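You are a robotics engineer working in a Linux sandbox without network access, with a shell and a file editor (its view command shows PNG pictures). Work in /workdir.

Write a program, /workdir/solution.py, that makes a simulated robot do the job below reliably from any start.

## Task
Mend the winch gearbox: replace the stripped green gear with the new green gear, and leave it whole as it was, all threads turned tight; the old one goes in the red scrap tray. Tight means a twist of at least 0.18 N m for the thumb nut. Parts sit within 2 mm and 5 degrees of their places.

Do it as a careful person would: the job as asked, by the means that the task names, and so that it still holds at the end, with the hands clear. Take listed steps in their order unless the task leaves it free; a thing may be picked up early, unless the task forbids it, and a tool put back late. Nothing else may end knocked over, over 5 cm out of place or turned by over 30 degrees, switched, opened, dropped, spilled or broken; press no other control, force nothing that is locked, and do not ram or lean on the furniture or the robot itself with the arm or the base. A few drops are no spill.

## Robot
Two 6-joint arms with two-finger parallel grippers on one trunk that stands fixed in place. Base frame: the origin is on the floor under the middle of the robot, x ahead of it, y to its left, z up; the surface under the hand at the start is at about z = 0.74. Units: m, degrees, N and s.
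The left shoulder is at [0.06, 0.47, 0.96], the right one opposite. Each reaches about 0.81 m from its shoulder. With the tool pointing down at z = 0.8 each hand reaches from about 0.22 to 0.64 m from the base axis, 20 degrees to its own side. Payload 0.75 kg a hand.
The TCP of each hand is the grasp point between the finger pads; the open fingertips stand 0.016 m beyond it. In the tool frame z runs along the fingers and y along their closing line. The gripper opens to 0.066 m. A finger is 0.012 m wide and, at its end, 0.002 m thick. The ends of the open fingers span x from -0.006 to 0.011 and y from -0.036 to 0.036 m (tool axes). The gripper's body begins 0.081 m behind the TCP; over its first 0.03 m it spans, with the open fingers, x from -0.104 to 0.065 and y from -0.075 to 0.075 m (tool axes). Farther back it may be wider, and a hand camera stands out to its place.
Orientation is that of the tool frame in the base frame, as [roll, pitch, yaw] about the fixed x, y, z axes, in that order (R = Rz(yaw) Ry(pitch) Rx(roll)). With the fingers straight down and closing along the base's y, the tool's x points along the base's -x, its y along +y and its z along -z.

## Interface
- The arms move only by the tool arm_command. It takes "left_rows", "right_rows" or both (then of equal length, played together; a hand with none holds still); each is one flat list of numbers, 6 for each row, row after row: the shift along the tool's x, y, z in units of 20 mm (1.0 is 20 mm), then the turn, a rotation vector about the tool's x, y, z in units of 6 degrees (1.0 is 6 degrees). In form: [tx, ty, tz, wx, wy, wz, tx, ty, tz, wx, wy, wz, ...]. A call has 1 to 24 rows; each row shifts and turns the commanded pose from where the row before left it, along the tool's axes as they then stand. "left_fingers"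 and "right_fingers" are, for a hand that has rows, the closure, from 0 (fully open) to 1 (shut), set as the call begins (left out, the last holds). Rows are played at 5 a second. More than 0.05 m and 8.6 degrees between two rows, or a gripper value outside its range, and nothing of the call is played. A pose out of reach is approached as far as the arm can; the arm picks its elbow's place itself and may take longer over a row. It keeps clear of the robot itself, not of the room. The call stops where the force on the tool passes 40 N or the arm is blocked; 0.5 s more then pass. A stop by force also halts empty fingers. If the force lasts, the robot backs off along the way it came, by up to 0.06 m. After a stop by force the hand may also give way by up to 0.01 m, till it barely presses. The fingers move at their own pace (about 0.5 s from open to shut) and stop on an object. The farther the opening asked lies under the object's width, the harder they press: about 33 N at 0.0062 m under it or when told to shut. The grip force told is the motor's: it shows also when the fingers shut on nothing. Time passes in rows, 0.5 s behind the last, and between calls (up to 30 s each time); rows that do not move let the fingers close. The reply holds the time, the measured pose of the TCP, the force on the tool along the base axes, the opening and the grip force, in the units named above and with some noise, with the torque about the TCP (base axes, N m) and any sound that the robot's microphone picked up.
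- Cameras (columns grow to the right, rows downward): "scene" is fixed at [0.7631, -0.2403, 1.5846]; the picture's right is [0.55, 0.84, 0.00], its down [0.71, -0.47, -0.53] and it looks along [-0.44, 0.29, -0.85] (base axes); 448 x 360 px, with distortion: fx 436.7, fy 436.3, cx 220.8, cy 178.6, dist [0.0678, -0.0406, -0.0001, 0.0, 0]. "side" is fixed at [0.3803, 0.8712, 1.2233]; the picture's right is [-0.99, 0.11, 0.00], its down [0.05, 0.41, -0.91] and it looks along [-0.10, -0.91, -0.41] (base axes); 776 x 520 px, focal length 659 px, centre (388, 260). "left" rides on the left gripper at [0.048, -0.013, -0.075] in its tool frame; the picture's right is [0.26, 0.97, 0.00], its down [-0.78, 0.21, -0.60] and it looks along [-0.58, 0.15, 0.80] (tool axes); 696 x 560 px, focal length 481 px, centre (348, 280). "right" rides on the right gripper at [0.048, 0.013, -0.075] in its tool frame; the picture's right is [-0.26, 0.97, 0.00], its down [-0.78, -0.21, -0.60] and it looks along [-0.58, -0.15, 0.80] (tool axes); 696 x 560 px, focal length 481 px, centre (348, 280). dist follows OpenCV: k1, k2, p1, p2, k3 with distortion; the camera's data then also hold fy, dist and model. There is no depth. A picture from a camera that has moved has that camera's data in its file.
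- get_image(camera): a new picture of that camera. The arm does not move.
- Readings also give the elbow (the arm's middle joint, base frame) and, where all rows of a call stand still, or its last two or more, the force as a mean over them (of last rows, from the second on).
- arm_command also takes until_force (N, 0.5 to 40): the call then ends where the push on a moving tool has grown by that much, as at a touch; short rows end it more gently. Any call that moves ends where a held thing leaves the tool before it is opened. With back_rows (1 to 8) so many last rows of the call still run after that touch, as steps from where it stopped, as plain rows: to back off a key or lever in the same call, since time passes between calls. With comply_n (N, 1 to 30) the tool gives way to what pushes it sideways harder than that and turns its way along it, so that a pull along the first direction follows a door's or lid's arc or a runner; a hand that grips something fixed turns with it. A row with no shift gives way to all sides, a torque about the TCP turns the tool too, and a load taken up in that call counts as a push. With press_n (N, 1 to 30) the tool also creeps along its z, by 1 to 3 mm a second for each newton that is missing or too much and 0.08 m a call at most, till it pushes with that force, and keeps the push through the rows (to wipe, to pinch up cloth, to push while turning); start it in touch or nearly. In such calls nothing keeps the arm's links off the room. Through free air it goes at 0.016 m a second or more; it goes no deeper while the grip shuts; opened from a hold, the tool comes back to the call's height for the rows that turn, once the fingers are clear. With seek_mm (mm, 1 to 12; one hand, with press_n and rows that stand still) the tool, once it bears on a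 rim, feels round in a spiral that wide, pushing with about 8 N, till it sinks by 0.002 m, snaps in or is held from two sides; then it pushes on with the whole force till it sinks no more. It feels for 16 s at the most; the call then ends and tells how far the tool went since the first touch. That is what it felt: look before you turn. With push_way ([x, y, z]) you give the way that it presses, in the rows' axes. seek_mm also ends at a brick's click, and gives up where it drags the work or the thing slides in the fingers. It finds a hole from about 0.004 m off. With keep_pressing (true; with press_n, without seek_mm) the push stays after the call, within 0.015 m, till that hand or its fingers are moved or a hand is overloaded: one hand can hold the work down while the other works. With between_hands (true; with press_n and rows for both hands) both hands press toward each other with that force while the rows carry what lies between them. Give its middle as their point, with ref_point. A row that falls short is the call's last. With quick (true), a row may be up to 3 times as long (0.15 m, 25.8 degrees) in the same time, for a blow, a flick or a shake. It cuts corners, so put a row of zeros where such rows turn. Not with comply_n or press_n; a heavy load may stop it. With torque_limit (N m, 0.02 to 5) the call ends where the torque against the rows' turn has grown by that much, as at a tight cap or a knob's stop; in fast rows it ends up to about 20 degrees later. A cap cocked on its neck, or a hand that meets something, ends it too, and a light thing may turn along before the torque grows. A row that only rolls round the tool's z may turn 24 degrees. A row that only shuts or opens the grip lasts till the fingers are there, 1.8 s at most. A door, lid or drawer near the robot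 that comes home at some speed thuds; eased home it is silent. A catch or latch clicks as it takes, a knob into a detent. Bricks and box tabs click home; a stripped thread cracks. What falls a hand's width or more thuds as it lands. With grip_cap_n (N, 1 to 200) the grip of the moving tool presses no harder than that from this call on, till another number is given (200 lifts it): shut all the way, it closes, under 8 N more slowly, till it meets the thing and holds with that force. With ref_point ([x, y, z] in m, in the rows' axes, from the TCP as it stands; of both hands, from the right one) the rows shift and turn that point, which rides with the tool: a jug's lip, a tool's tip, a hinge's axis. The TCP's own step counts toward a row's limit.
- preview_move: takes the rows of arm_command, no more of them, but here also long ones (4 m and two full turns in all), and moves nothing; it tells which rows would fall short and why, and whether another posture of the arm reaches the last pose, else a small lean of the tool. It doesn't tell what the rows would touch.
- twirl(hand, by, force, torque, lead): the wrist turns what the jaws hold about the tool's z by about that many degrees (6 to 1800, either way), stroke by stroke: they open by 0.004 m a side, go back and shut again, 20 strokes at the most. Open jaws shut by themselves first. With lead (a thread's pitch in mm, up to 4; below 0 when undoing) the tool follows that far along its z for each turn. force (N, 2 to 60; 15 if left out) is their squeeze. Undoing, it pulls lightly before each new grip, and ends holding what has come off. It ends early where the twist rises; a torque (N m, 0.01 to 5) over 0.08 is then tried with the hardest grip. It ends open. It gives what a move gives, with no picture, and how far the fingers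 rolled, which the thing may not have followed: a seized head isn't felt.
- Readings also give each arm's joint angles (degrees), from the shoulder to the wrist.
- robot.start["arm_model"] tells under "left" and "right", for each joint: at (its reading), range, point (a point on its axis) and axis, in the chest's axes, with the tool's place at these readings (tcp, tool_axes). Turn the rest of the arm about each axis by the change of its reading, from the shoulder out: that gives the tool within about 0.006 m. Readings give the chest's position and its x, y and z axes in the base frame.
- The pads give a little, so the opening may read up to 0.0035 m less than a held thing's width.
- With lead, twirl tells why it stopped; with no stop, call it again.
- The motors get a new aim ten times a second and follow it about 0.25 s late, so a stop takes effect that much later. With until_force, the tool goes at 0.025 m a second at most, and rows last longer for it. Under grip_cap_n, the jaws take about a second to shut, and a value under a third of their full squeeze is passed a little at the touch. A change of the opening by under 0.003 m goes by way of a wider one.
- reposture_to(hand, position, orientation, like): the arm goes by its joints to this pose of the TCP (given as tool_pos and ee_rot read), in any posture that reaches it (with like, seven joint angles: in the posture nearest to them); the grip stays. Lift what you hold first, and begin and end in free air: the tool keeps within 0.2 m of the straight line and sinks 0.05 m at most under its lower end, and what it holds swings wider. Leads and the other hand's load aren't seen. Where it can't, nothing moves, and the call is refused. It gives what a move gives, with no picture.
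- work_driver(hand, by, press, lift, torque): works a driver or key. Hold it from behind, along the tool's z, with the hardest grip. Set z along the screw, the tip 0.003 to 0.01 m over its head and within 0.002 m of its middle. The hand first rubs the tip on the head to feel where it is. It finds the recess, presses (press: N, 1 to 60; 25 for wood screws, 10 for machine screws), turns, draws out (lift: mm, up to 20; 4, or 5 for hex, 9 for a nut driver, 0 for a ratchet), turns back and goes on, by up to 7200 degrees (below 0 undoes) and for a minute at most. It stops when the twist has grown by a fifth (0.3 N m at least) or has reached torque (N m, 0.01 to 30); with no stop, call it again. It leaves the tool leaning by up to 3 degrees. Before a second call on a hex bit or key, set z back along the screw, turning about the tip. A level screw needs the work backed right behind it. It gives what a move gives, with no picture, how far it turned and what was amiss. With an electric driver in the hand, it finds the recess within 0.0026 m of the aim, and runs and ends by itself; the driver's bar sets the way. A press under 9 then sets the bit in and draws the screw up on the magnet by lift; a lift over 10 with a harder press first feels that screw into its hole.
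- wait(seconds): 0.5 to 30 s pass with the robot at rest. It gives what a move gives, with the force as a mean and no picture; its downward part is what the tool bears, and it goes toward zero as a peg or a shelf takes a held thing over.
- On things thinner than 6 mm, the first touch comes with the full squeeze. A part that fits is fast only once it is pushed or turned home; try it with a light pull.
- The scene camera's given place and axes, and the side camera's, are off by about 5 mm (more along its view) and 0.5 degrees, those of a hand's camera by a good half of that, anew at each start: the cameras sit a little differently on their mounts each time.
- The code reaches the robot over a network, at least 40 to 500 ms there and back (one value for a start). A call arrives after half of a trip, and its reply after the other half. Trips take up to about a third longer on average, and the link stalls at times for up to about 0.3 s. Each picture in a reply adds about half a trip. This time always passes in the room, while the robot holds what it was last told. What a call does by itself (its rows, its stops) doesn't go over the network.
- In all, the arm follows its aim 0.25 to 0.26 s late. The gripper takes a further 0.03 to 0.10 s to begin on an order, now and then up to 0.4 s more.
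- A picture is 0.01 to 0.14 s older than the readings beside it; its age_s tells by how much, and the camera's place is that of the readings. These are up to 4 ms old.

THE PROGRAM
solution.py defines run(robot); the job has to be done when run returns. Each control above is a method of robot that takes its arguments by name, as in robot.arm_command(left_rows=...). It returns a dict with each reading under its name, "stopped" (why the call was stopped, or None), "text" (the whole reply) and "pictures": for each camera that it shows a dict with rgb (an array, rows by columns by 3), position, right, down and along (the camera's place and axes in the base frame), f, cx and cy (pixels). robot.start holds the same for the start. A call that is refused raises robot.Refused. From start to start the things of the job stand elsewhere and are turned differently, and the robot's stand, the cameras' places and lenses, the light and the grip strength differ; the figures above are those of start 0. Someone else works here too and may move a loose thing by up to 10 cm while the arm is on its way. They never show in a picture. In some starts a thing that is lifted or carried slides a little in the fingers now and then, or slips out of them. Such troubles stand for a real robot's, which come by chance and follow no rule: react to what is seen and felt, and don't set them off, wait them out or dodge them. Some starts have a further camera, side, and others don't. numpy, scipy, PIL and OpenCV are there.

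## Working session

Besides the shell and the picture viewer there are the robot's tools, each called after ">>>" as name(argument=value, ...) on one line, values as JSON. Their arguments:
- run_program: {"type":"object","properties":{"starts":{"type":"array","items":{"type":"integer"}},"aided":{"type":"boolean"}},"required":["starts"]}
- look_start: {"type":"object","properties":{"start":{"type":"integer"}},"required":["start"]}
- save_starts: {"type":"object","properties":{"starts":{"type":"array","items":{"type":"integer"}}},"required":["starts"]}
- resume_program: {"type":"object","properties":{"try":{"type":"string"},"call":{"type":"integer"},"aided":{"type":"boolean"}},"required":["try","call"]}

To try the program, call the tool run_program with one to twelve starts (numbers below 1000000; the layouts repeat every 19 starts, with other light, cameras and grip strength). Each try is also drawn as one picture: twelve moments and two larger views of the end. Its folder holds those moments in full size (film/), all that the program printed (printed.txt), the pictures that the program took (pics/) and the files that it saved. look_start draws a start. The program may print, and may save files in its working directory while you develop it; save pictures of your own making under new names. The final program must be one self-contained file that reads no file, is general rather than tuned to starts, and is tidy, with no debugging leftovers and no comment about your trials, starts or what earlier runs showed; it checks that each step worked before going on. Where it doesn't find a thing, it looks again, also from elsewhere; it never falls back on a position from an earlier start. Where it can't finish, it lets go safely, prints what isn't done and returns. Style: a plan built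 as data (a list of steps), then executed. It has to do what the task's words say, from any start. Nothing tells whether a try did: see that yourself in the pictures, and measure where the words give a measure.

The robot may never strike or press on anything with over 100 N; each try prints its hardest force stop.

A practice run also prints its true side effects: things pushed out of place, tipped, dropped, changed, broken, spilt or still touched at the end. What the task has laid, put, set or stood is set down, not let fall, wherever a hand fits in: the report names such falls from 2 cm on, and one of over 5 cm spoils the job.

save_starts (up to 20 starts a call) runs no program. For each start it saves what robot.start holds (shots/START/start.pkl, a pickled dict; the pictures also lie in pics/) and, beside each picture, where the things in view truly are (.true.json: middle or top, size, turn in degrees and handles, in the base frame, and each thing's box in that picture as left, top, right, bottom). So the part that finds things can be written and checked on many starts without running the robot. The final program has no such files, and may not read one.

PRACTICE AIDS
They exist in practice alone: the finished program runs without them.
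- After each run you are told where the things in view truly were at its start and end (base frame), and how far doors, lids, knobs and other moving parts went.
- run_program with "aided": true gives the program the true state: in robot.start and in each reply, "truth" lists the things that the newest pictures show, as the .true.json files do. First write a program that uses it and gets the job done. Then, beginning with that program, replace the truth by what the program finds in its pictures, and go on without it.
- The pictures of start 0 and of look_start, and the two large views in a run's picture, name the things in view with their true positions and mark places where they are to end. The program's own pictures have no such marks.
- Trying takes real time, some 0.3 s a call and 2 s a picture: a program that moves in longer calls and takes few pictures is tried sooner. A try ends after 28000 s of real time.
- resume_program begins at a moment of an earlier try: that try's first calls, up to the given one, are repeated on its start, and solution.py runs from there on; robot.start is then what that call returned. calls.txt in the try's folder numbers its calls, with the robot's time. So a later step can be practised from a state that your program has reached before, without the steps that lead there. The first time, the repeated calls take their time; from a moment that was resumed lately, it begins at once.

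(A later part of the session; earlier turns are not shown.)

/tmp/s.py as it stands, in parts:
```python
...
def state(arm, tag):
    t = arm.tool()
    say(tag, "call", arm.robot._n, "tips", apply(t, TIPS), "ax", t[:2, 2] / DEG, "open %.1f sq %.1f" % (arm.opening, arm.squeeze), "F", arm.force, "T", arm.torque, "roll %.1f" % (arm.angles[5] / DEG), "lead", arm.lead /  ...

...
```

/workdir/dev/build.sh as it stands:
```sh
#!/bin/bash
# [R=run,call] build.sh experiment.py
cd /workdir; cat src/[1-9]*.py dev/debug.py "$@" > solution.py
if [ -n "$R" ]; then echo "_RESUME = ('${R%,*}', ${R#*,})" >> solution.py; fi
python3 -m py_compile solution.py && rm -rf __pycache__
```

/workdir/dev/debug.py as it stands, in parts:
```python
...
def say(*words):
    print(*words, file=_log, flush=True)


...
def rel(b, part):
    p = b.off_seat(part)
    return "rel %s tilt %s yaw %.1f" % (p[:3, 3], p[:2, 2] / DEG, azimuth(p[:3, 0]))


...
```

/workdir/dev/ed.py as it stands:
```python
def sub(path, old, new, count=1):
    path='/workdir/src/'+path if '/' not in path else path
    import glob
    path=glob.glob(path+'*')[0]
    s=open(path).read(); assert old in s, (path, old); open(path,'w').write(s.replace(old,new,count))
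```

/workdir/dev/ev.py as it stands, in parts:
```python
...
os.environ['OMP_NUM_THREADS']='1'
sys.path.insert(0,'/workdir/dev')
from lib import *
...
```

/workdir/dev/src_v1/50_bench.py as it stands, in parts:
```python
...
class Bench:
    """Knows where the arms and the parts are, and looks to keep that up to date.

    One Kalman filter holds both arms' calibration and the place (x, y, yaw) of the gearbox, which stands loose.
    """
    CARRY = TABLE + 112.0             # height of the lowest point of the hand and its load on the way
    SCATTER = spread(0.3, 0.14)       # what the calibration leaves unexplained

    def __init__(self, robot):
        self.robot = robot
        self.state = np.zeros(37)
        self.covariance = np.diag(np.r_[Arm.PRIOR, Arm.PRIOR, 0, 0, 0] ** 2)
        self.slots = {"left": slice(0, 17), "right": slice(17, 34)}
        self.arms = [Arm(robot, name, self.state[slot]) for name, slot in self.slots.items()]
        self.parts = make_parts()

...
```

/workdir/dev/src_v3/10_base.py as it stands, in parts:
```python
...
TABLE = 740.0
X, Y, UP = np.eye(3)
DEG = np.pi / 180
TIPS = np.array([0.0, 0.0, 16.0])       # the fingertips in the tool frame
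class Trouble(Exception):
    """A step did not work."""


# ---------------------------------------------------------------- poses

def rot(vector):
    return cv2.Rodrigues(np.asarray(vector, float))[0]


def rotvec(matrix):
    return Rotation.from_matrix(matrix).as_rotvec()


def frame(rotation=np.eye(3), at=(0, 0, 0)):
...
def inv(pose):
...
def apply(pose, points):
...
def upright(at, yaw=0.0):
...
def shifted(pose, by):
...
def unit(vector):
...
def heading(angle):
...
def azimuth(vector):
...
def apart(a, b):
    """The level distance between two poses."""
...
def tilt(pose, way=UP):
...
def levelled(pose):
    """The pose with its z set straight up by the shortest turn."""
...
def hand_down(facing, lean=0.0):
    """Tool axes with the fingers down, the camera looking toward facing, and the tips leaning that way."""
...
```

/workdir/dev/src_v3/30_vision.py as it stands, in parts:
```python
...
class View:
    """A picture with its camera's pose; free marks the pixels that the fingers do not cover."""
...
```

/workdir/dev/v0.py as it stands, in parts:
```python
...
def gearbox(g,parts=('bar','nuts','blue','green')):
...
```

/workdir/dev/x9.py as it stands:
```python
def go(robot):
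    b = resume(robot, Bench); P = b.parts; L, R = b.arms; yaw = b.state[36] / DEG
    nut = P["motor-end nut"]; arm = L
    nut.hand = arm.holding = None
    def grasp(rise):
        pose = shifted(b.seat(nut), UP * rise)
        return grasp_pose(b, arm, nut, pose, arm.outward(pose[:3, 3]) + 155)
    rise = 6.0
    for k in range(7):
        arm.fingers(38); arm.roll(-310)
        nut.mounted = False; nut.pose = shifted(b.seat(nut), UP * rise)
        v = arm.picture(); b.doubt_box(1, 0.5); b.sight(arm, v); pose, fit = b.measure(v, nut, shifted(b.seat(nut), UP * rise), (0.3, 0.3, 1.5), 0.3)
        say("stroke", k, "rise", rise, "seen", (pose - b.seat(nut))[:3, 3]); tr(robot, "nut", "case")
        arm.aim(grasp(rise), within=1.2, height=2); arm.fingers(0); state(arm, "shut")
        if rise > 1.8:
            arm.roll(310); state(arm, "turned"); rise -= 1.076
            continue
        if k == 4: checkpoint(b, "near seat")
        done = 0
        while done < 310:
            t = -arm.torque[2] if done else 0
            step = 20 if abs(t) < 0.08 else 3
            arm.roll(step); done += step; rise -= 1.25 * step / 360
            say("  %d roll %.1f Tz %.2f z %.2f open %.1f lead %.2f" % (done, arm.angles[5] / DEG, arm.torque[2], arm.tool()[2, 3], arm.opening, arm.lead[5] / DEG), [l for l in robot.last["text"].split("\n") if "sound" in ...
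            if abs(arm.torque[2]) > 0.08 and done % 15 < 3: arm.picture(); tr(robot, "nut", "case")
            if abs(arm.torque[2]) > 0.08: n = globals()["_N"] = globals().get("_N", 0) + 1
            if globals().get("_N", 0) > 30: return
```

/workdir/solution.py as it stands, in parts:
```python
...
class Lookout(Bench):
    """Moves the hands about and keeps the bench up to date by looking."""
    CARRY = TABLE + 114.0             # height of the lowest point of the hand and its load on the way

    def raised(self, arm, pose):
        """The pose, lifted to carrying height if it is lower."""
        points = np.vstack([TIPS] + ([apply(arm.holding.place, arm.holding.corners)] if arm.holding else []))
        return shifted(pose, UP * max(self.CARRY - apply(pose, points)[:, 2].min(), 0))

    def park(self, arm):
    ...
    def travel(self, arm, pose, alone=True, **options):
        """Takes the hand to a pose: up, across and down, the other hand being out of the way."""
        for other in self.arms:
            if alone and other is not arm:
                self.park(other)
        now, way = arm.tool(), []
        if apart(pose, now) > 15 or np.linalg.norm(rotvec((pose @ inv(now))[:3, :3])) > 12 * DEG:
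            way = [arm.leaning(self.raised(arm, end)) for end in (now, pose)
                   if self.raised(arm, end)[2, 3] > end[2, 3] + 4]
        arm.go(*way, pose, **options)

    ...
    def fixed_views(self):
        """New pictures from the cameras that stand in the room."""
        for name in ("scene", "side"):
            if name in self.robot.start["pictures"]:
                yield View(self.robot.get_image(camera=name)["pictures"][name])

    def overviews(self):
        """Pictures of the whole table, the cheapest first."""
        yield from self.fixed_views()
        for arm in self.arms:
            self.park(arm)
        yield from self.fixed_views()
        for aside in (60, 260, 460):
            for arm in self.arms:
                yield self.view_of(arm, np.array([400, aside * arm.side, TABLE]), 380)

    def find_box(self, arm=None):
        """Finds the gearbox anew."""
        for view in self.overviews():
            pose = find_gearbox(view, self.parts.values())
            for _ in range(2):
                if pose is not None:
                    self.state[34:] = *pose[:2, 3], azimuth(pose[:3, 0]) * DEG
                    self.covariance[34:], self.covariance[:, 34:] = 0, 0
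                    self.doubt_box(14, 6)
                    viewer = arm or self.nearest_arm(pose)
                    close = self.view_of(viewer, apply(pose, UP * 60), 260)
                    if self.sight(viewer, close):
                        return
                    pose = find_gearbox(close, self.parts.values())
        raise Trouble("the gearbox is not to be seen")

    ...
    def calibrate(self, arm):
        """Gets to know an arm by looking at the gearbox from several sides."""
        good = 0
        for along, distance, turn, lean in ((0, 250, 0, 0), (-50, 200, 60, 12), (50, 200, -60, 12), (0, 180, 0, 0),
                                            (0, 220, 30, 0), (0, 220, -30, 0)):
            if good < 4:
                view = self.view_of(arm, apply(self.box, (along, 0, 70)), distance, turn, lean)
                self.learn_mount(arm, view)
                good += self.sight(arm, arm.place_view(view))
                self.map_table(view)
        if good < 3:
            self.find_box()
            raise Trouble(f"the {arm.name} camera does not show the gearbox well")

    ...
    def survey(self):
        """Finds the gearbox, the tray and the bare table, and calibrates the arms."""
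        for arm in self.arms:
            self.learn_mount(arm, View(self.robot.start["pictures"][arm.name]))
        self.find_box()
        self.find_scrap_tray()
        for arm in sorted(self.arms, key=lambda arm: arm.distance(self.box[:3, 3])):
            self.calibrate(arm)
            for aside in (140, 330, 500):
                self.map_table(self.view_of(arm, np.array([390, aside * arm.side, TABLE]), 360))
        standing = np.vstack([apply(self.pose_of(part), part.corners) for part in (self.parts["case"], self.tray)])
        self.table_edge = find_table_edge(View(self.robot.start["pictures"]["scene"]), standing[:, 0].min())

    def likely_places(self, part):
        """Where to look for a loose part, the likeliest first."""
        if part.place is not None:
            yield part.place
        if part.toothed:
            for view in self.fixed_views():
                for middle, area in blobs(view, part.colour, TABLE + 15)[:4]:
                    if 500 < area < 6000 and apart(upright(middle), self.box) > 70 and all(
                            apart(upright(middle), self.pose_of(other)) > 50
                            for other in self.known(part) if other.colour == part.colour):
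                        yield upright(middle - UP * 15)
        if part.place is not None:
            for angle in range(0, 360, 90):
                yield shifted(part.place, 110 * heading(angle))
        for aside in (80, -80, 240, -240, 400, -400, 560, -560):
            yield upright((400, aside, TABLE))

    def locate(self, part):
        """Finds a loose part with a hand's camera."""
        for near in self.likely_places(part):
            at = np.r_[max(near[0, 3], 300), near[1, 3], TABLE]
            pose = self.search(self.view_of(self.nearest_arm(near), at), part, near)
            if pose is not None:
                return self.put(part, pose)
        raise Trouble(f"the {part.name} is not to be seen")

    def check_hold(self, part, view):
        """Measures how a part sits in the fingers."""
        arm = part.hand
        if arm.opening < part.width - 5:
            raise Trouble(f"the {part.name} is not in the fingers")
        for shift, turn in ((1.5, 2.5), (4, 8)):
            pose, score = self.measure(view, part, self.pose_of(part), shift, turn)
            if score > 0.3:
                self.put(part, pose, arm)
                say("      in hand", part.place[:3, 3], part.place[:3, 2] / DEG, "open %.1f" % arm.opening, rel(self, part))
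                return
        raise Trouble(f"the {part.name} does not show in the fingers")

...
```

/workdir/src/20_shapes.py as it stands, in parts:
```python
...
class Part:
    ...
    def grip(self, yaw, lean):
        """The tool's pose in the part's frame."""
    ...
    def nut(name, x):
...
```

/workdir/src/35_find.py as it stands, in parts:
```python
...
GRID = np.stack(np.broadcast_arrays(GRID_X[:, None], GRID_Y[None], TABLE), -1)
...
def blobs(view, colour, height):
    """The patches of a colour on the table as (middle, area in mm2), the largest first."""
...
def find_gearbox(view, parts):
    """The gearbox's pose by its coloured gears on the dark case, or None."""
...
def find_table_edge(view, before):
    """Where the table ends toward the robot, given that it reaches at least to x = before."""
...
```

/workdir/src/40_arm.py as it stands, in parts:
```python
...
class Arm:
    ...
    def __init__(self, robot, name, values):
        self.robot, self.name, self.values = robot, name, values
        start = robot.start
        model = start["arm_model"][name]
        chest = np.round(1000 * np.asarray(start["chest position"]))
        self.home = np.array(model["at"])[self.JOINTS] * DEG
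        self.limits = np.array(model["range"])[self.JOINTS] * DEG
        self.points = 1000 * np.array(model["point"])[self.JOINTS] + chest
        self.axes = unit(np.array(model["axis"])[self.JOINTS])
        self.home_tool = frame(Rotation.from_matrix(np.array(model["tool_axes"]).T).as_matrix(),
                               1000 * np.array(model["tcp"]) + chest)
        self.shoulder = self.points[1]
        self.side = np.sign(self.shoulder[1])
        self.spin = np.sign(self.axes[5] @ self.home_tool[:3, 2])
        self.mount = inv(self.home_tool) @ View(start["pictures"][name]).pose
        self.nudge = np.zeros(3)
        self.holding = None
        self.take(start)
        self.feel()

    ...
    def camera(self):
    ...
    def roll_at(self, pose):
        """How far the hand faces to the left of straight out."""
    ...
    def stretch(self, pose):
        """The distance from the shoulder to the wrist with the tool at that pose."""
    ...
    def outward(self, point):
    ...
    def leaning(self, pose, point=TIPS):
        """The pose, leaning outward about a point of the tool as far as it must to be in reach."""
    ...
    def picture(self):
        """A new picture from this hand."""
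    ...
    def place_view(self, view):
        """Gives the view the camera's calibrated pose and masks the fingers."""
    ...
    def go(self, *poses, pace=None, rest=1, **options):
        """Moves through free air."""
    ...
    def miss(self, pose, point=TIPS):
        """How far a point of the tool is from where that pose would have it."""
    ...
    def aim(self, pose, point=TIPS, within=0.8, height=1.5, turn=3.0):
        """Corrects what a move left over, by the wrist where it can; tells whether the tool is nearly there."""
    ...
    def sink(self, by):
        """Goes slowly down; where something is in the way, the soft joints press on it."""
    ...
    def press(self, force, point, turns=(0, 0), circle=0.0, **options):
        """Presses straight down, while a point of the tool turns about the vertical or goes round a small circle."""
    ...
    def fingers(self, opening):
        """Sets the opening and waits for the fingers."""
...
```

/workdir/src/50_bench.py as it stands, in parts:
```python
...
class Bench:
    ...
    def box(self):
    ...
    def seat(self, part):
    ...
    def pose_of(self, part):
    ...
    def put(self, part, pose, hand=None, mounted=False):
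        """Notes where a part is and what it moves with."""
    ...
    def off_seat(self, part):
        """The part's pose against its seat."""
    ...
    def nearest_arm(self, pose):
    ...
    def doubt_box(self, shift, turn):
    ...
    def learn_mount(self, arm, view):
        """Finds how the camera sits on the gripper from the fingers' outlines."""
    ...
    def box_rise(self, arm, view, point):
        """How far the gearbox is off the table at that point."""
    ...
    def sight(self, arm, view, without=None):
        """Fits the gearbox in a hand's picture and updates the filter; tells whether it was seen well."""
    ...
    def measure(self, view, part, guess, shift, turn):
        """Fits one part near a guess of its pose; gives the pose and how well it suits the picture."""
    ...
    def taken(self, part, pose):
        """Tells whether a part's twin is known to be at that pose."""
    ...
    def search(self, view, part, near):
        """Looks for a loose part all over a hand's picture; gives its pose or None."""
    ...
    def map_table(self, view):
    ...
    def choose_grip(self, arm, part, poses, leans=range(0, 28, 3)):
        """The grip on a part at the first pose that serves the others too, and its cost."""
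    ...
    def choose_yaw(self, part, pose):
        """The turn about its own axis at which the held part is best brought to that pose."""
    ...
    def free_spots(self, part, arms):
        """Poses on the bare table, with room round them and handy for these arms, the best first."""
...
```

```bash
cd /workdir && cat > src/60_look.py <<'E'

# ---------------------------------------------------------------- getting about and looking

class Lookout(Bench):
    """Moves the hands about and keeps the bench up to date by looking."""
    CARRY = TABLE + 114.0             # height of the lowest point of the hand and its load on the way

    def raised(self, arm, pose):
        """The pose, lifted to carrying height if it is lower."""
        points = np.vstack([TIPS] + ([apply(arm.holding.place, arm.holding.corners)] if arm.holding else []))
        return shifted(pose, UP * max(self.CARRY - apply(pose, points)[:, 2].min(), 0))

    def park(self, arm):
        spot = frame(hand_down(0), arm.shoulder + (250, 0, 50))
        if np.linalg.norm((arm.tool() - spot)[:3, 3]) > 40:
            self.travel(arm, spot, alone=False)

    def travel(self, arm, pose, alone=True, **options):
        """Takes the hand to a pose: up, across and down, the other hand being out of the way."""
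        for other in self.arms:
            if alone and other is not arm:
                self.park(other)
        now, way = arm.tool(), []
        if apart(pose, now) > 15 or np.linalg.norm(rotvec((pose @ inv(now))[:3, :3])) > 12 * DEG:
            way = [arm.leaning(self.raised(arm, end)) for end in (now, pose)
                   if self.raised(arm, end)[2, 3] > end[2, 3] + 4]
        arm.go(*way, pose, **options)

    def view_of(self, arm, point, distance=280, turn=0.0, lean=0.0):
        """Takes a picture in which the point lies between the fingertips, or beyond what they hold."""
        ray = unit(np.array([-0.5, 0.14 * arm.side, 0.86]))
        if arm.holding:
            ray, distance, turn = rot(-Y * 20 * DEG) @ ray, distance + 50, 70 * arm.side
        straight = hand_down(arm.outward(point) + turn, lean)
        axis = np.cross(heading(arm.outward(point)), UP) * DEG
        for extra in range(0, 50, 2):
            rotation, way = rot(axis * extra) @ straight, rot(axis * extra / 2) @ straight @ ray
            pose = self.raised(arm, frame(rotation, point - distance * way - rotation @ arm.mount[:3, 3]))
            if arm.stretch(pose) < arm.REACH - 8:
                break
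        self.travel(arm, pose, opening=None if arm.holding else 66)
        return arm.picture()

    def fixed_views(self):
        """New pictures from the cameras that stand in the room."""
        for name in ("scene", "side"):
            if name in self.robot.start["pictures"]:
                yield View(self.robot.get_image(camera=name)["pictures"][name])

    def overviews(self):
        """Pictures of the whole table, the cheapest first."""
        yield from self.fixed_views()
        for arm in self.arms:
            self.park(arm)
        yield from self.fixed_views()
        for aside in (60, 260, 460):
            for arm in self.arms:
                yield self.view_of(arm, np.array([400, aside * arm.side, TABLE]), 380)

    def find_box(self, arm=None):
        """Finds the gearbox anew."""
        for view in self.overviews():
            pose = find_gearbox(view, self.parts.values())
            for _ in range(2):
                if pose is not None:
                    self.state[34:] = *pose[:2, 3], azimuth(pose[:3, 0]) * DEG
                    self.covariance[34:], self.covariance[:, 34:] = 0, 0
                    self.doubt_box(14, 6)
                    viewer = arm or self.nearest_arm(pose)
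                    close = self.view_of(viewer, apply(pose, UP * 60), 260)
                    if self.sight(viewer, close):
                        return
                    pose = find_gearbox(close, self.parts.values())
        raise Trouble("the gearbox is not to be seen")

    def look(self, arm, without=None, view=None):
        """Brings the gearbox's place up to date by a picture of it; gives that picture."""
        view = view or arm.picture()
        for shift, turn in ((1.5, 0.7), (8, 4)):
            self.doubt_box(shift, turn)
            if self.sight(arm, view, without):
                return view
        raise Moved("the gearbox is no longer where it was")

    def calibrate(self, arm):
        """Gets to know an arm by looking at the gearbox from several sides."""
        good = 0
        for along, distance, turn, lean in ((0, 250, 0, 0), (-50, 200, 60, 12), (50, 200, -60, 12), (0, 180, 0, 0),
                                            (0, 220, 30, 0), (0, 220, -30, 0)):
            if good < 4:
                view = self.view_of(arm, apply(self.box, (along, 0, 70)), distance, turn, lean)
                self.learn_mount(arm, view)
                good += self.sight(arm, arm.place_view(view))
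                self.map_table(view)
        if good < 3:
            raise Trouble(f"the {arm.name} camera does not show the gearbox well")

    def survey(self):
        """Finds the gearbox, the tray and the bare table, and calibrates the arms."""
        for arm in self.arms:
            self.learn_mount(arm, View(self.robot.start["pictures"][arm.name]))
        self.find_box()
        for arm in sorted(self.arms, key=lambda arm: arm.distance(self.box[:3, 3])):
            self.calibrate(arm)
            for aside in (140, 330, 500):
                self.map_table(self.view_of(arm, np.array([390, aside * arm.side, TABLE]), 360))
        self.locate(self.tray)
        standing = np.vstack([apply(self.pose_of(part), part.corners) for part in (self.parts["case"], self.tray)])
        self.table_edge = find_table_edge(View(self.robot.start["pictures"]["scene"]), standing[:, 0].min())

    def likely_places(self, part):
        """Where to look for a loose part, the likeliest first."""
        last = part.place
        if last is not None:
            yield last
        if part.colour not in (None, "black"):
            for view in self.fixed_views():
                for middle, area in blobs(view, part.colour, TABLE + 15)[:4]:
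                    pose = upright(middle - UP * 15)
                    if 0.6 < area / part.radius ** 2 < 8 and apart(pose, self.box) > 70 and not self.taken(part, pose):
                        yield pose
        if last is not None:
            for angle in range(0, 360, 90):
                yield shifted(last, 110 * heading(angle))
        for aside in (80, -80, 240, -240, 400, -400, 560, -560):
            yield upright((400, aside, TABLE))

    def locate(self, part):
        """Finds a loose part with a hand's camera."""
        for near in self.likely_places(part):
            at = np.r_[max(near[0, 3], 300), near[1, 3], TABLE]
            pose = self.search(self.view_of(self.nearest_arm(near), at), part, near)
            if pose is not None:
                return self.put(part, pose)
        raise Trouble(f"the {part.name} is not to be seen")

    def check_hold(self, part, view):
        """Measures how a part sits in the fingers."""
        arm = part.hand
        if arm.opening < part.width - 5:
            raise Trouble(f"the {part.name} is not in the fingers")
        for shift, turn in ((1.5, 2.5), (4, 8)):
            pose, score = self.measure(view, part, self.pose_of(part), shift, turn)
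            if score > 0.3:
                self.put(part, pose, arm)
                say("      in hand", part.place[:3, 3], part.place[:3, 2] / DEG, "open %.1f" % arm.opening, rel(self, part))
                return
        raise Trouble(f"the {part.name} does not show in the fingers")

    def check_mounted(self, part, view):
        """Measures how a part sits on its post, if it is there; tells whether it is down on its seat."""
        pose, score = self.measure(view, part, self.pose_of(part), (1, 1, 3), 1.5)
        found = score > 0.25 and apart(pose, self.seat(part)) < 3
        self.put(part, pose if found else self.pose_of(part), mounted=found)
        say("      mounted", found, rel(self, part))
        if found and self.rise(part) < self.PLAY:
            part.place = upright(part.seat[:3, 3], azimuth(part.place[:3, 0]))
        return found and self.rise(part) < self.PLAY

    def inspect(self, part):
        """Looks whether a part that was lost or let go over the gearbox is on its post."""
        arm, yaw = self.nearest_arm(self.seat(part)), azimuth(self.off_seat(part)[:3, 0])
        view = self.look(arm, part, self.view_of(arm, self.seat(part)[:3, 3], 190))
        found = [self.measure(view, part, self.seat(part) @ upright(UP * rise, yaw), (1, 1, 3), 1.5)
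                 for rise in range(0, int(part.post - part.seat[2, 3]) + 3, 8)]
        self.put(part, max(found, key=lambda item: item[1] * (apart(item[0], self.seat(part)) < 3))[0])
        return self.check_mounted(part, view)
E
python3 - <<'E'
import sys; sys.path.insert(0,'/workdir/dev')
from ed import *
sub('10','''    """A step did not work."""
''','''    """A step did not work."""


class Moved(Trouble):
    """The gearbox is not where it was thought to be."""
''')
sub('60','''of the hand and its load on the way
''','''of the hand and its load on the way
    PLAY = 2.6                        # a part that seems less high than this over its seat is down
''')
E
cat > src/70_work.py <<'E'

# ---------------------------------------------------------------- the work

class Mechanic(Lookout):
    """The steps of the job. Each takes things as it finds them, so it can be tried again."""
    PITCH = 1.25                      # of the studs' thread
    THREAD = 7.1                      # how far a nut rises before it comes off
    TIGHT = 0.38                      # N m by the wrist's reading, which holds some friction

    # ---- taking and putting down

    def close_on(self, arm, part):
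        arm.fingers(0)
        say("      shut %.1f" % arm.opening, "F", arm.force)
        if abs(arm.opening - part.width + 1) > 3.5:
            arm.fingers(part.width + 14)
            raise Trouble(f"the fingers missed the {part.name}")

    def reach_for(self, arm, part, tool):
        """Brings the open fingers round a part, looking on the way; tool() is the pose that they are to have."""
        for _ in range(3):
            above = arm.leaning(shifted(tool(), UP * 32))
            self.travel(arm, above, opening=part.width + 26)
            if part.mounted:
                self.look(arm)
            else:
                pose, score = self.measure(arm.picture(), part, part.place, 3, 4 if part.round else 1.5)
                if score < 0.27:
                    raise Trouble(f"the {part.name} is no longer where it was")
                self.put(part, pose)
            if apart(above, tool()) < 6 + apart(above, shifted(tool(), UP * 32)) * 0:
                near = arm.leaning(shifted(tool(), UP * (part.bite + 6)))
                arm.go(near, pace=8, opening=part.width + 16)
                if arm.aim(near, within=2, height=4):
                    arm.go(tool(), pace=5)
                    if arm.aim(tool(), within=1, height=2, turn=3 if part.round else 0.6):
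                        return
                say("      not there", arm.miss(tool()), "F", arm.force)
        raise Trouble(f"the fingers do not get round the {part.name}")

    def lift(self, arm, part):
        """Lifts what the fingers have closed on; tells whether it came free of the gearbox."""
        mounted, place, start = part.mounted, part.place, arm.tool()
        way = max(part.post - part.seat[2, 3] - self.rise(part), 0) + 18 if mounted else 35
        self.put(part, self.pose_of(part), arm)
        if mounted:
            arm.go(arm.leaning(shifted(start, UP * 16)), pace=3)
            view = arm.picture()
            if self.box_rise(arm, view, self.seat(part)[:3, 3]) > 5:
                arm.go(start, pace=2, free=False)
                self.put(part, self.box @ place, mounted=True)
                return False
        if way > 20:
            arm.go(arm.leaning(shifted(start, UP * way)), pace=5)
            view = arm.picture()
        self.check_hold(part, view)
        return True

    def take(self, arm, part, grip):
        if grip is None:
            raise Trouble(f"the {part.name} is out of reach")
        say("take", part.name, arm.name, "lean %.0f roll %.0f" % (tilt(grip, -UP), arm.roll_at(self.pose_of(part) @ grip)), self.pose_of(part)[:3, 3], "tilt %.0f" % tilt(self.pose_of(part)))
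        self.reach_for(arm, part, lambda: self.pose_of(part) @ grip)
        self.close_on(arm, part)
        if not self.lift(arm, part):
            raise Trouble(f"the {part.name} sticks in the gearbox")

    def pick_up(self, part, goal=None):
        """Takes a part so that it can be brought to goal, by way of the table if no arm reaches both."""
        if part.hand:
            return
        if not part.mounted:
            self.locate(part)
        poses = [self.pose_of(part)] + ([] if goal is None else [goal])
        (cost, grip), arm = min(((self.choose_grip(arm, part, poses), arm) for arm in self.arms),
                                key=lambda option: option[0][0])
        say("choice", part.name, arm.name, "cost %.1f" % cost)
        giver, taker, relays = self.nearest_arm(poses[0]), self.nearest_arm(poses[-1]), [(np.inf, None, None)]
        if cost > 10 and giver is not taker:
            for rank, spot in enumerate(self.free_spots(part, self.arms)[:30]):
                first, handing = self.choose_grip(giver, part, [poses[0], spot])
                relays.append((rank / 8 + first + self.choose_grip(taker, part, [spot, goal])[0], handing, spot))
        total, handing, spot = min(relays, key=lambda relay: relay[0])
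        say("relay", "%.1f" % total, None if spot is None else spot[:2, 3])
        if total + 6 < cost:
            self.take(giver, part, handing)
            self.set_down(part, spot)
            return self.pick_up(part, goal)
        if grip is None:
            (cost, grip), arm = self.choose_grip(giver, part, poses, range(28, 56, 3)), giver
        self.take(arm, part, grip)

    def let_go(self, part, mounted=False):
        """Opens the fingers and draws the hand up from the part."""
        arm = part.hand or self.nearest_arm(self.pose_of(part))
        self.put(part, self.pose_of(part), mounted=mounted)
        arm.fingers(part.width + 14)
        arm.go(arm.leaning(shifted(arm.tool(), UP * 35)), pace=8)
        arm.fingers(part.width + 30)

    def set_down(self, part, spot):
        """Sets the held part down on a spot of the table, or in the tray."""
        arm, pose = part.hand, spot @ self.choose_yaw(part, spot)
        self.travel(arm, arm.leaning(shifted(pose, UP * 42) @ inv(part.place)))
        view = arm.picture()
        self.check_hold(part, view)
        if self.in_tray(spot):
            seen, score = self.measure(view, self.tray, self.tray.place, 6, 3)
            if score < 0.2 or apart(seen, spot) > 22:
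                raise Trouble("the scrap tray is no longer where it was")
        arm.go(arm.leaning(shifted(pose, UP * 6) @ inv(part.place), part.place[:3, 3]), pace=6)
        arm.sink(self.pose_of(part)[2, 3] - pose[2, 3] + 5)
        height = self.pose_of(part)[2, 3] - pose[2, 3]
        say("      set down", part.name, pose[:3, 3], "height %.1f" % height, "F", arm.force)
        if height > 7:
            self.mapped += 9 * (np.linalg.norm(GRID - pose[:3, 3], axis=2) < part.radius)
            raise Trouble(f"something is in the way under the {part.name}")
        self.let_go(part)
        found, score = self.measure(arm.picture(), part, part.place, 2, 2)
        if score < 0.27:
            raise Trouble(f"the {part.name} did not stay where it was put")
        self.put(part, found)

    def put_aside(self, part):
        """Sets the held part down on the bare table."""
        if part.hand:
            spots = self.free_spots(part, [part.hand])
            if not spots:
                raise Trouble(f"there is no room for the {part.name}")
            self.set_down(part, spots[0])

    # ---- the bar and the gears

    def take_off(self, part):
        if part.mounted:
            self.pick_up(part)
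        self.put_aside(part)

    def in_tray(self, pose):
        return np.abs(apply(inv(self.tray.place), pose[:3, 3])).max() < 40

    def scrap(self, part):
        """Takes a part out and sets it down in the scrap tray."""
        for _ in range(3):
            self.locate(self.tray)
            if not part.mounted and not part.hand:
                self.locate(part)
                if self.in_tray(self.pose_of(part)):
                    return
            self.pick_up(part, self.tray.place)
            self.set_down(part, shifted(levelled(self.tray.place), UP * (TABLE + 4 - self.tray.place[2, 3])))
        raise Trouble(f"the {part.name} is not in the tray")

    def present(self, part, turn):
        """Sets the held part on the top of its post, turned so about its axis."""
        arm, top = part.hand, part.post - part.seat[2, 3]

        def above(height):
            return arm.leaning(self.seat(part) @ shifted(turn, UP * height) @ inv(part.place), part.place[:3, 3])

        for _ in range(4):
            if apart(self.pose_of(part), self.seat(part)) > 7 or self.rise(part) > top + 20:
                self.travel(arm, above(top + 28))
                self.check_hold(part, self.look(arm))
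            if apart(self.pose_of(part), self.seat(part)) < 7:
                arm.go(above(top + 5), pace=5)
                self.check_hold(part, self.look(arm))
                there = arm.aim(above(top + 4), part.place[:3, 3], within=0.8, height=2.8, turn=3 if part.round else 0.3)
                say("      aimed", there, rel(self, part))
                if there:
                    arm.sink(self.rise(part) - top + 3)
                    say("      touched", rel(self, part), "F", arm.force)
                    return
        raise Trouble(f"the {part.name} does not get over its post")

    def thread_on(self, part):
        """Feels the held part onto its post, or the bar onto both its studs."""
        arm, top = part.hand, part.post - part.seat[2, 3]
        for _ in range(3):
            self.present(part, self.choose_yaw(part, self.seat(part)))
            if not part.round:
                arm.press(4, part.place[:3, 3], circle=2.2)
            elif self.rise(part) > top - 2.5:
                arm.press(5, part.place[:3, 3], seek_mm=4)
            say("      sought", rel(self, part), "F", arm.force)
            self.check_hold(part, self.look(arm))
            if self.rise(part) < (top - 1.8 if part.round else 7):
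                return
            arm.go(arm.leaning(shifted(arm.tool(), UP * (top + 22 - self.rise(part)))), pace=4)
        raise Trouble(f"the {part.name} does not go onto its post")

    def fit(self, part):
        """Puts a gear on its axle or the bar on its studs."""
        if part.mounted and self.rise(part) < self.PLAY:
            return
        self.pick_up(part, self.seat(part))
        self.thread_on(part)
        arm, low = part.hand, 1.8
        if self.rise(part) > 10:
            arm.sink(self.rise(part) - 4)
            say("      sunk", rel(self, part))
        for force in (5, 5, 8, 11):
            if self.rise(part) < low:
                arm.sink(4)
            elif part.toothed:
                arm.press(force, part.place[:3, 3], turns=[2] * 4 + [-2] * 8 + [2] * 4)
            else:
                arm.press(force, part.place[:3, 3], circle=1.2)
            say("      pressed", rel(self, part), "F", arm.force)
            self.check_hold(part, self.look(arm))
            if self.rise(part) < low:
                break
        if self.rise(part) > 12:
            raise Trouble(f"the {part.name} does not go down its post")
        self.let_go(part, mounted=True)
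        if not self.check_mounted(part, self.look(arm, without=part)):
            raise Trouble(f"the {part.name} is not down on its seat")

    # ---- the nuts

    def stroke_for(self, arm, nut):
        """The lean of the grip on a nut, and how far the hand can turn it to either side of straight out."""
        at = self.seat(nut)[:3, 3]
        if arm.distance(at) < 600:
            return 0, 155
        halves = [half for half in range(15, 80, 5) for side in (-1, 1)
                  if arm.stretch(frame(at=at + 7 * UP) @ nut.grip(arm.outward(at) + side * half, 26)) > arm.REACH - 4]
        if halves[:1] == [15]:
            raise Trouble(f"the {nut.name} is out of reach")
        return 26, min(halves + [80]) - 5

    def grip_nut(self, arm, nut, way):
        """Grips a nut on its stud for a stroke to the left (way 1) or right; gives the stroke's angle."""
        lean, half = self.stroke_for(arm, nut)

        def tool():
            at = self.pose_of(nut)[:3, 3]
            return arm.leaning(frame(at=at) @ nut.grip(arm.outward(at) - way * half, lean))

        if np.linalg.norm(arm.miss(tool())) < 8 and abs(tilt(arm.tool(), -UP) - lean) < 8:
            arm.fingers(nut.width + 14)
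            arm.turn(-way * half - arm.roll_at(arm.tool()), self.seat(nut)[:3, 3])
        else:
            self.reach_for(arm, nut, tool)
        pose, score = self.measure(self.look(arm, without=nut), nut, self.pose_of(nut), (0.4, 0.4, 1.5), 0.5)
        higher = (inv(self.seat(nut)) @ pose)[2, 3] - self.rise(nut)
        say("      rise %.2f seen %+.2f" % (self.rise(nut), higher), "miss", arm.miss(tool()))
        if score < 0.2:
            self.put(nut, pose)
            raise Trouble(f"the {nut.name} is not on its stud")
        nut.place = shifted(nut.place, UP * (higher - np.clip(higher, -2, 2)))
        if not arm.aim(tool(), within=1.2, height=2):
            raise Trouble(f"the fingers do not get round the {nut.name}")
        self.close_on(arm, nut)
        return 2 * half

    def turn_nut(self, arm, nut, by):
        rise = self.PITCH * by / 360
        arm.turn(by, self.seat(nut)[:3, 3], rise)
        nut.place = shifted(nut.place, UP * rise)
        say("      turned %d rise %.2f" % (by, self.rise(nut)), "T", arm.torque, "roll T %.2f" % (arm.torque @ arm.tool()[:3, 2]), "F", arm.force)

    def unscrew(self, nut):
        """Turns a nut off its stud and sets it down on the table."""
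        arm = self.nearest_arm(self.seat(nut))
        for _ in range(40):
            if not nut.mounted:
                return self.put_aside(nut)
            self.turn_nut(arm, nut, self.grip_nut(arm, nut, 1))
            if self.rise(nut) > self.THREAD - 0.3:
                nut.place = shifted(nut.seat, UP * (self.THREAD - 0.3))
                self.lift(arm, nut)
        raise Trouble(f"the {nut.name} does not come off")

    def start_nut(self, nut):
        """Fetches a nut, sets it on its stud and gives it the first stroke."""
        arm = self.nearest_arm(self.seat(nut))
        lean, half = self.stroke_for(arm, nut)
        if nut.hand and (nut.hand is not arm or abs(tilt(nut.place, -UP) - lean) > 10):
            self.put_aside(nut)
        if not nut.hand:
            self.locate(nut)
            self.take(arm, nut, self.choose_grip(arm, nut, [nut.place], [lean])[1])
        self.present(nut, upright((0, 0, 0), half - arm.roll_at(self.seat(nut) @ inv(nut.place))))
        self.put(nut, shifted(self.seat(nut), UP * self.THREAD), mounted=True)
        self.turn_nut(arm, nut, -2 * half)

    def screw_on(self, nut):
        """Turns a nut down its stud until it is tight."""
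        if not nut.mounted:
            self.start_nut(nut)
        arm = self.nearest_arm(self.seat(nut))
        for _ in range(45):
            left, firm = self.grip_nut(arm, nut, -1), 0
            while left > 1:
                step = min(left, 5 if firm else max(15, (self.rise(nut) - 0.6) / self.PITCH * 360))
                self.turn_nut(arm, nut, -step)
                left, torque = left - step, abs(arm.torque @ arm.tool()[:3, 2])
                firm = firm + (torque > 0.2) if torque > 0.15 else 0
                if self.rise(nut) < 2 and (torque > self.TIGHT or firm > 8):
                    self.let_go(nut, mounted=True)
                    if self.check_mounted(nut, self.look(arm, without=nut)):
                        return
                    raise Trouble(f"the {nut.name} is tight before it is down")
        raise Trouble(f"the {nut.name} does not get tight")

    # ---- after a mishap, and at the end

    def recover(self, trouble):
        """Takes the hands up from the work, and finds out what they have lost and where the gearbox is."""
        lost = []
        for arm in self.arms:
            part = arm.holding
            if part:
                arm.fingers(0)
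            if part and arm.opening < part.width - 5:
                self.put(part, self.pose_of(part))
                lost.append(part)
            if not arm.holding and arm.opening < 36:
                arm.fingers(arm.opening + 12)
            arm.go(arm.leaning(self.raised(arm, shifted(arm.tool(), UP * 5))), pace=5)
        if isinstance(trouble, Moved):
            self.find_box()
        for part in lost:
            if apart(part.place, self.seat(part)) < 15:
                self.inspect(part)
            if not part.mounted:
                self.put(part, upright((*part.place[:2, 3], TABLE), azimuth(part.place[:3, 0])))

    def stand_clear(self):
        for arm in self.arms:
            if arm.holding:
                self.put_aside(arm.holding)
            self.park(arm)
E
sed -i 's/ < 6 + apart(above, shifted(tool(), UP \* 32)) \* 0:/ < 6:/' src/70_work.py
cat > src/90_plan.py <<'E'

# ---------------------------------------------------------------- the plan

PLAN = [
    ("look the bench over", Mechanic.survey, None),
    ("find the", Mechanic.locate, "new gear"),
    ("unscrew the", Mechanic.unscrew, "drum-end nut"),
    ("unscrew the", Mechanic.unscrew, "motor-end nut"),
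    ("take off the", Mechanic.take_off, "bridge bar"),
    ("take off the", Mechanic.take_off, "drum gear"),
    ("scrap the", Mechanic.scrap, "stripped gear"),
    ("fit the", Mechanic.fit, "new gear"),
    ("fit the", Mechanic.fit, "drum gear"),
    ("fit the", Mechanic.fit, "bridge bar"),
    ("screw on the", Mechanic.screw_on, "motor-end nut"),
    ("screw on the", Mechanic.screw_on, "drum-end nut"),
    ("take the hands away", Mechanic.stand_clear, None),
]
TRIES = 8


def wording(step):
    return f"{step[0]} {step[2] or ''}".strip()


def carry_out(mechanic, step):
    """Does a step, trying again after a mishap; tells whether it worked."""
    _, action, name = step
    mishap = None
    for _ in range(TRIES):
        try:
            if mishap:
                mechanic.recover(mishap)
            action(mechanic, *([mechanic.parts[name]] if name else []))
            return True
        except (Trouble, mechanic.robot.Refused) as trouble:
            print(f"{wording(step)}: {trouble}")
            say("TROUBLE", wording(step), trouble, "| call", mechanic.robot._n)
            mishap = trouble
    return False


def run(robot):
    mechanic = Mechanic(robot)
    for index, step in enumerate(PLAN):
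        if not carry_out(mechanic, step):
            print("Not done:", "; ".join(wording(step) for step in PLAN[index:-1]))
            carry_out(mechanic, PLAN[-1])
            return
    print("The gearbox is mended.")
E
dev/build.sh; sed -n 250,262p runs/023_start4/log.txt | cut -c1-200; grep -n -E "TROUBLE|CHECKP" runs/023_start0/log.txt | cut -c1-160 | head -20
```

```text
      shut 11.9 F [ 4.3  3.4 -0.6]
n094_sight_right call 304 score 0.53 n 380 [-0.14  0.28 -0.02] [-0.09 -0.18 -0.12]
      surprise 0.8 box [473.97 -90.54] -97.5
n095_measure_stripped_gear call 304 score 0.42 n 188 [ 0.84 -0.35 -0.42] [0.24 0.55 0.55]
      in hand [-0.71 -0.15 39.05] [  0.6    0.03 -57.29] open 11.9 rel [ 0.44  1.05 52.35] tilt [-0.59  0.6 ] yaw 0.5
find tray 0.39354032278060913
      tray [ 466.69 -347.24  740.  ] [ 474.03 -353.62  740.  ]
n096_measure_stripped_gear call 308 score 0.48 n 187 [ 0.18 -0.05 -0.37] [-0.01  0.24  0.08]
      in hand [-0.82 -0.22 39.42] [  0.36  -0.   -57.29] open 11.9 rel [242.1   35.15   5.34] tilt [0.18 0.01] yaw -27.5
      set down stripped gear [ 474.03 -353.62  744.  ] height 0.6 F [-0.9 -1.1 11. ]
n097_measure_stripped_gear call 314 score 0.47 n 338 [-0.44 -0.2  -0.03] [-0.39  1.4   1.43]
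find tray 0.6977496936451644
    truth gearbox 476 -94 786 y-97 t0; green g 461 157 765 y129 t19; blue dr 400 -676 752 y-164 t0; bridge  457 -611 744 y134 t0; thumb n 383 64 747 y34 t0; thumb n 377 -71 747 y130 t0; strippe 484 -3
1:CHECKPOINT 0 step 0 look the bench over clock 0 cpu 0
33:CHECKPOINT 36 step 1 unscrew the drum-end nut clock 70 cpu 7
83:CHECKPOINT 89 step 2 put aside the drum-end nut clock 164 cpu 10
89:CHECKPOINT 98 step 3 unscrew the motor-end nut clock 185 cpu 10
133:CHECKPOINT 140 step 4 put aside the motor-end nut clock 265 cpu 13
135:TROUBLE put aside the motor-end nut the left hand was stopped: stopped in row 12 (left hand): the force on the tool passed its limit at 40 N (the readings a
137:TROUBLE put aside the motor-end nut the left hand was stopped: stopped in row 5 (left hand): the force on the tool passed its limit at 72 N (the readings ar
139:TROUBLE put aside the motor-end nut the left hand was stopped: stopped in row 5 (left hand): the force on the tool passed its limit at 51 N (the readings ar
141:TROUBLE put aside the motor-end nut the left hand was stopped: stopped in row 8 (left hand): the force on the tool passed its limit at 46 N (the readings ar
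143:TROUBLE put aside the motor-end nut the left hand was stopped: stopped in row 5 (left hand): the force on the tool passed its limit at 47 N (the readings ar
145:TROUBLE put aside the motor-end nut the left hand was stopped: stopped in row 5 (left hand): the force on the tool passed its limit at 47 N (the readings ar
148:TROUBLE take the hands away the left hand was stopped: stopped in row 10 (left hand): the force on the tool passed its limit at 46 N (the readings are from 
150:TROUBLE take the hands away the left hand was stopped: stopped in row 5 (left hand): the force on the tool passed its limit at 60 N (the readings are from a
152:TROUBLE take the hands away the left hand was stopped: stopped in row 8 (left hand): the force on the tool passed its limit at 40 N (the readings are from a
154:TROUBLE take the hands away the left hand was stopped: stopped in row 5 (left hand): the force on the tool passed its limit at 40 N (the readings are from a
156:TROUBLE take the hands away the left hand was stopped: stopped in row 5 (left hand): the force on the tool passed its limit at 40 N (the readings are from a
158:TROUBLE take the hands away the left hand was stopped: stopped in row 6 (left hand): the force on the tool passed its limit at 46 N (the readings are from a
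```

```bash
cd /workdir && python3 - <<'E'
import sys; sys.path.insert(0,'/workdir/dev')
from ed import *
sub('70','''                arm.go(above(top + 5), pace=5)
''','''                self.travel(arm, above(top + 5), pace=5)
''')
E
dev/build.sh; python3 -m pyflakes solution.py 2>/dev/null | head
```

```text
(no output)
```

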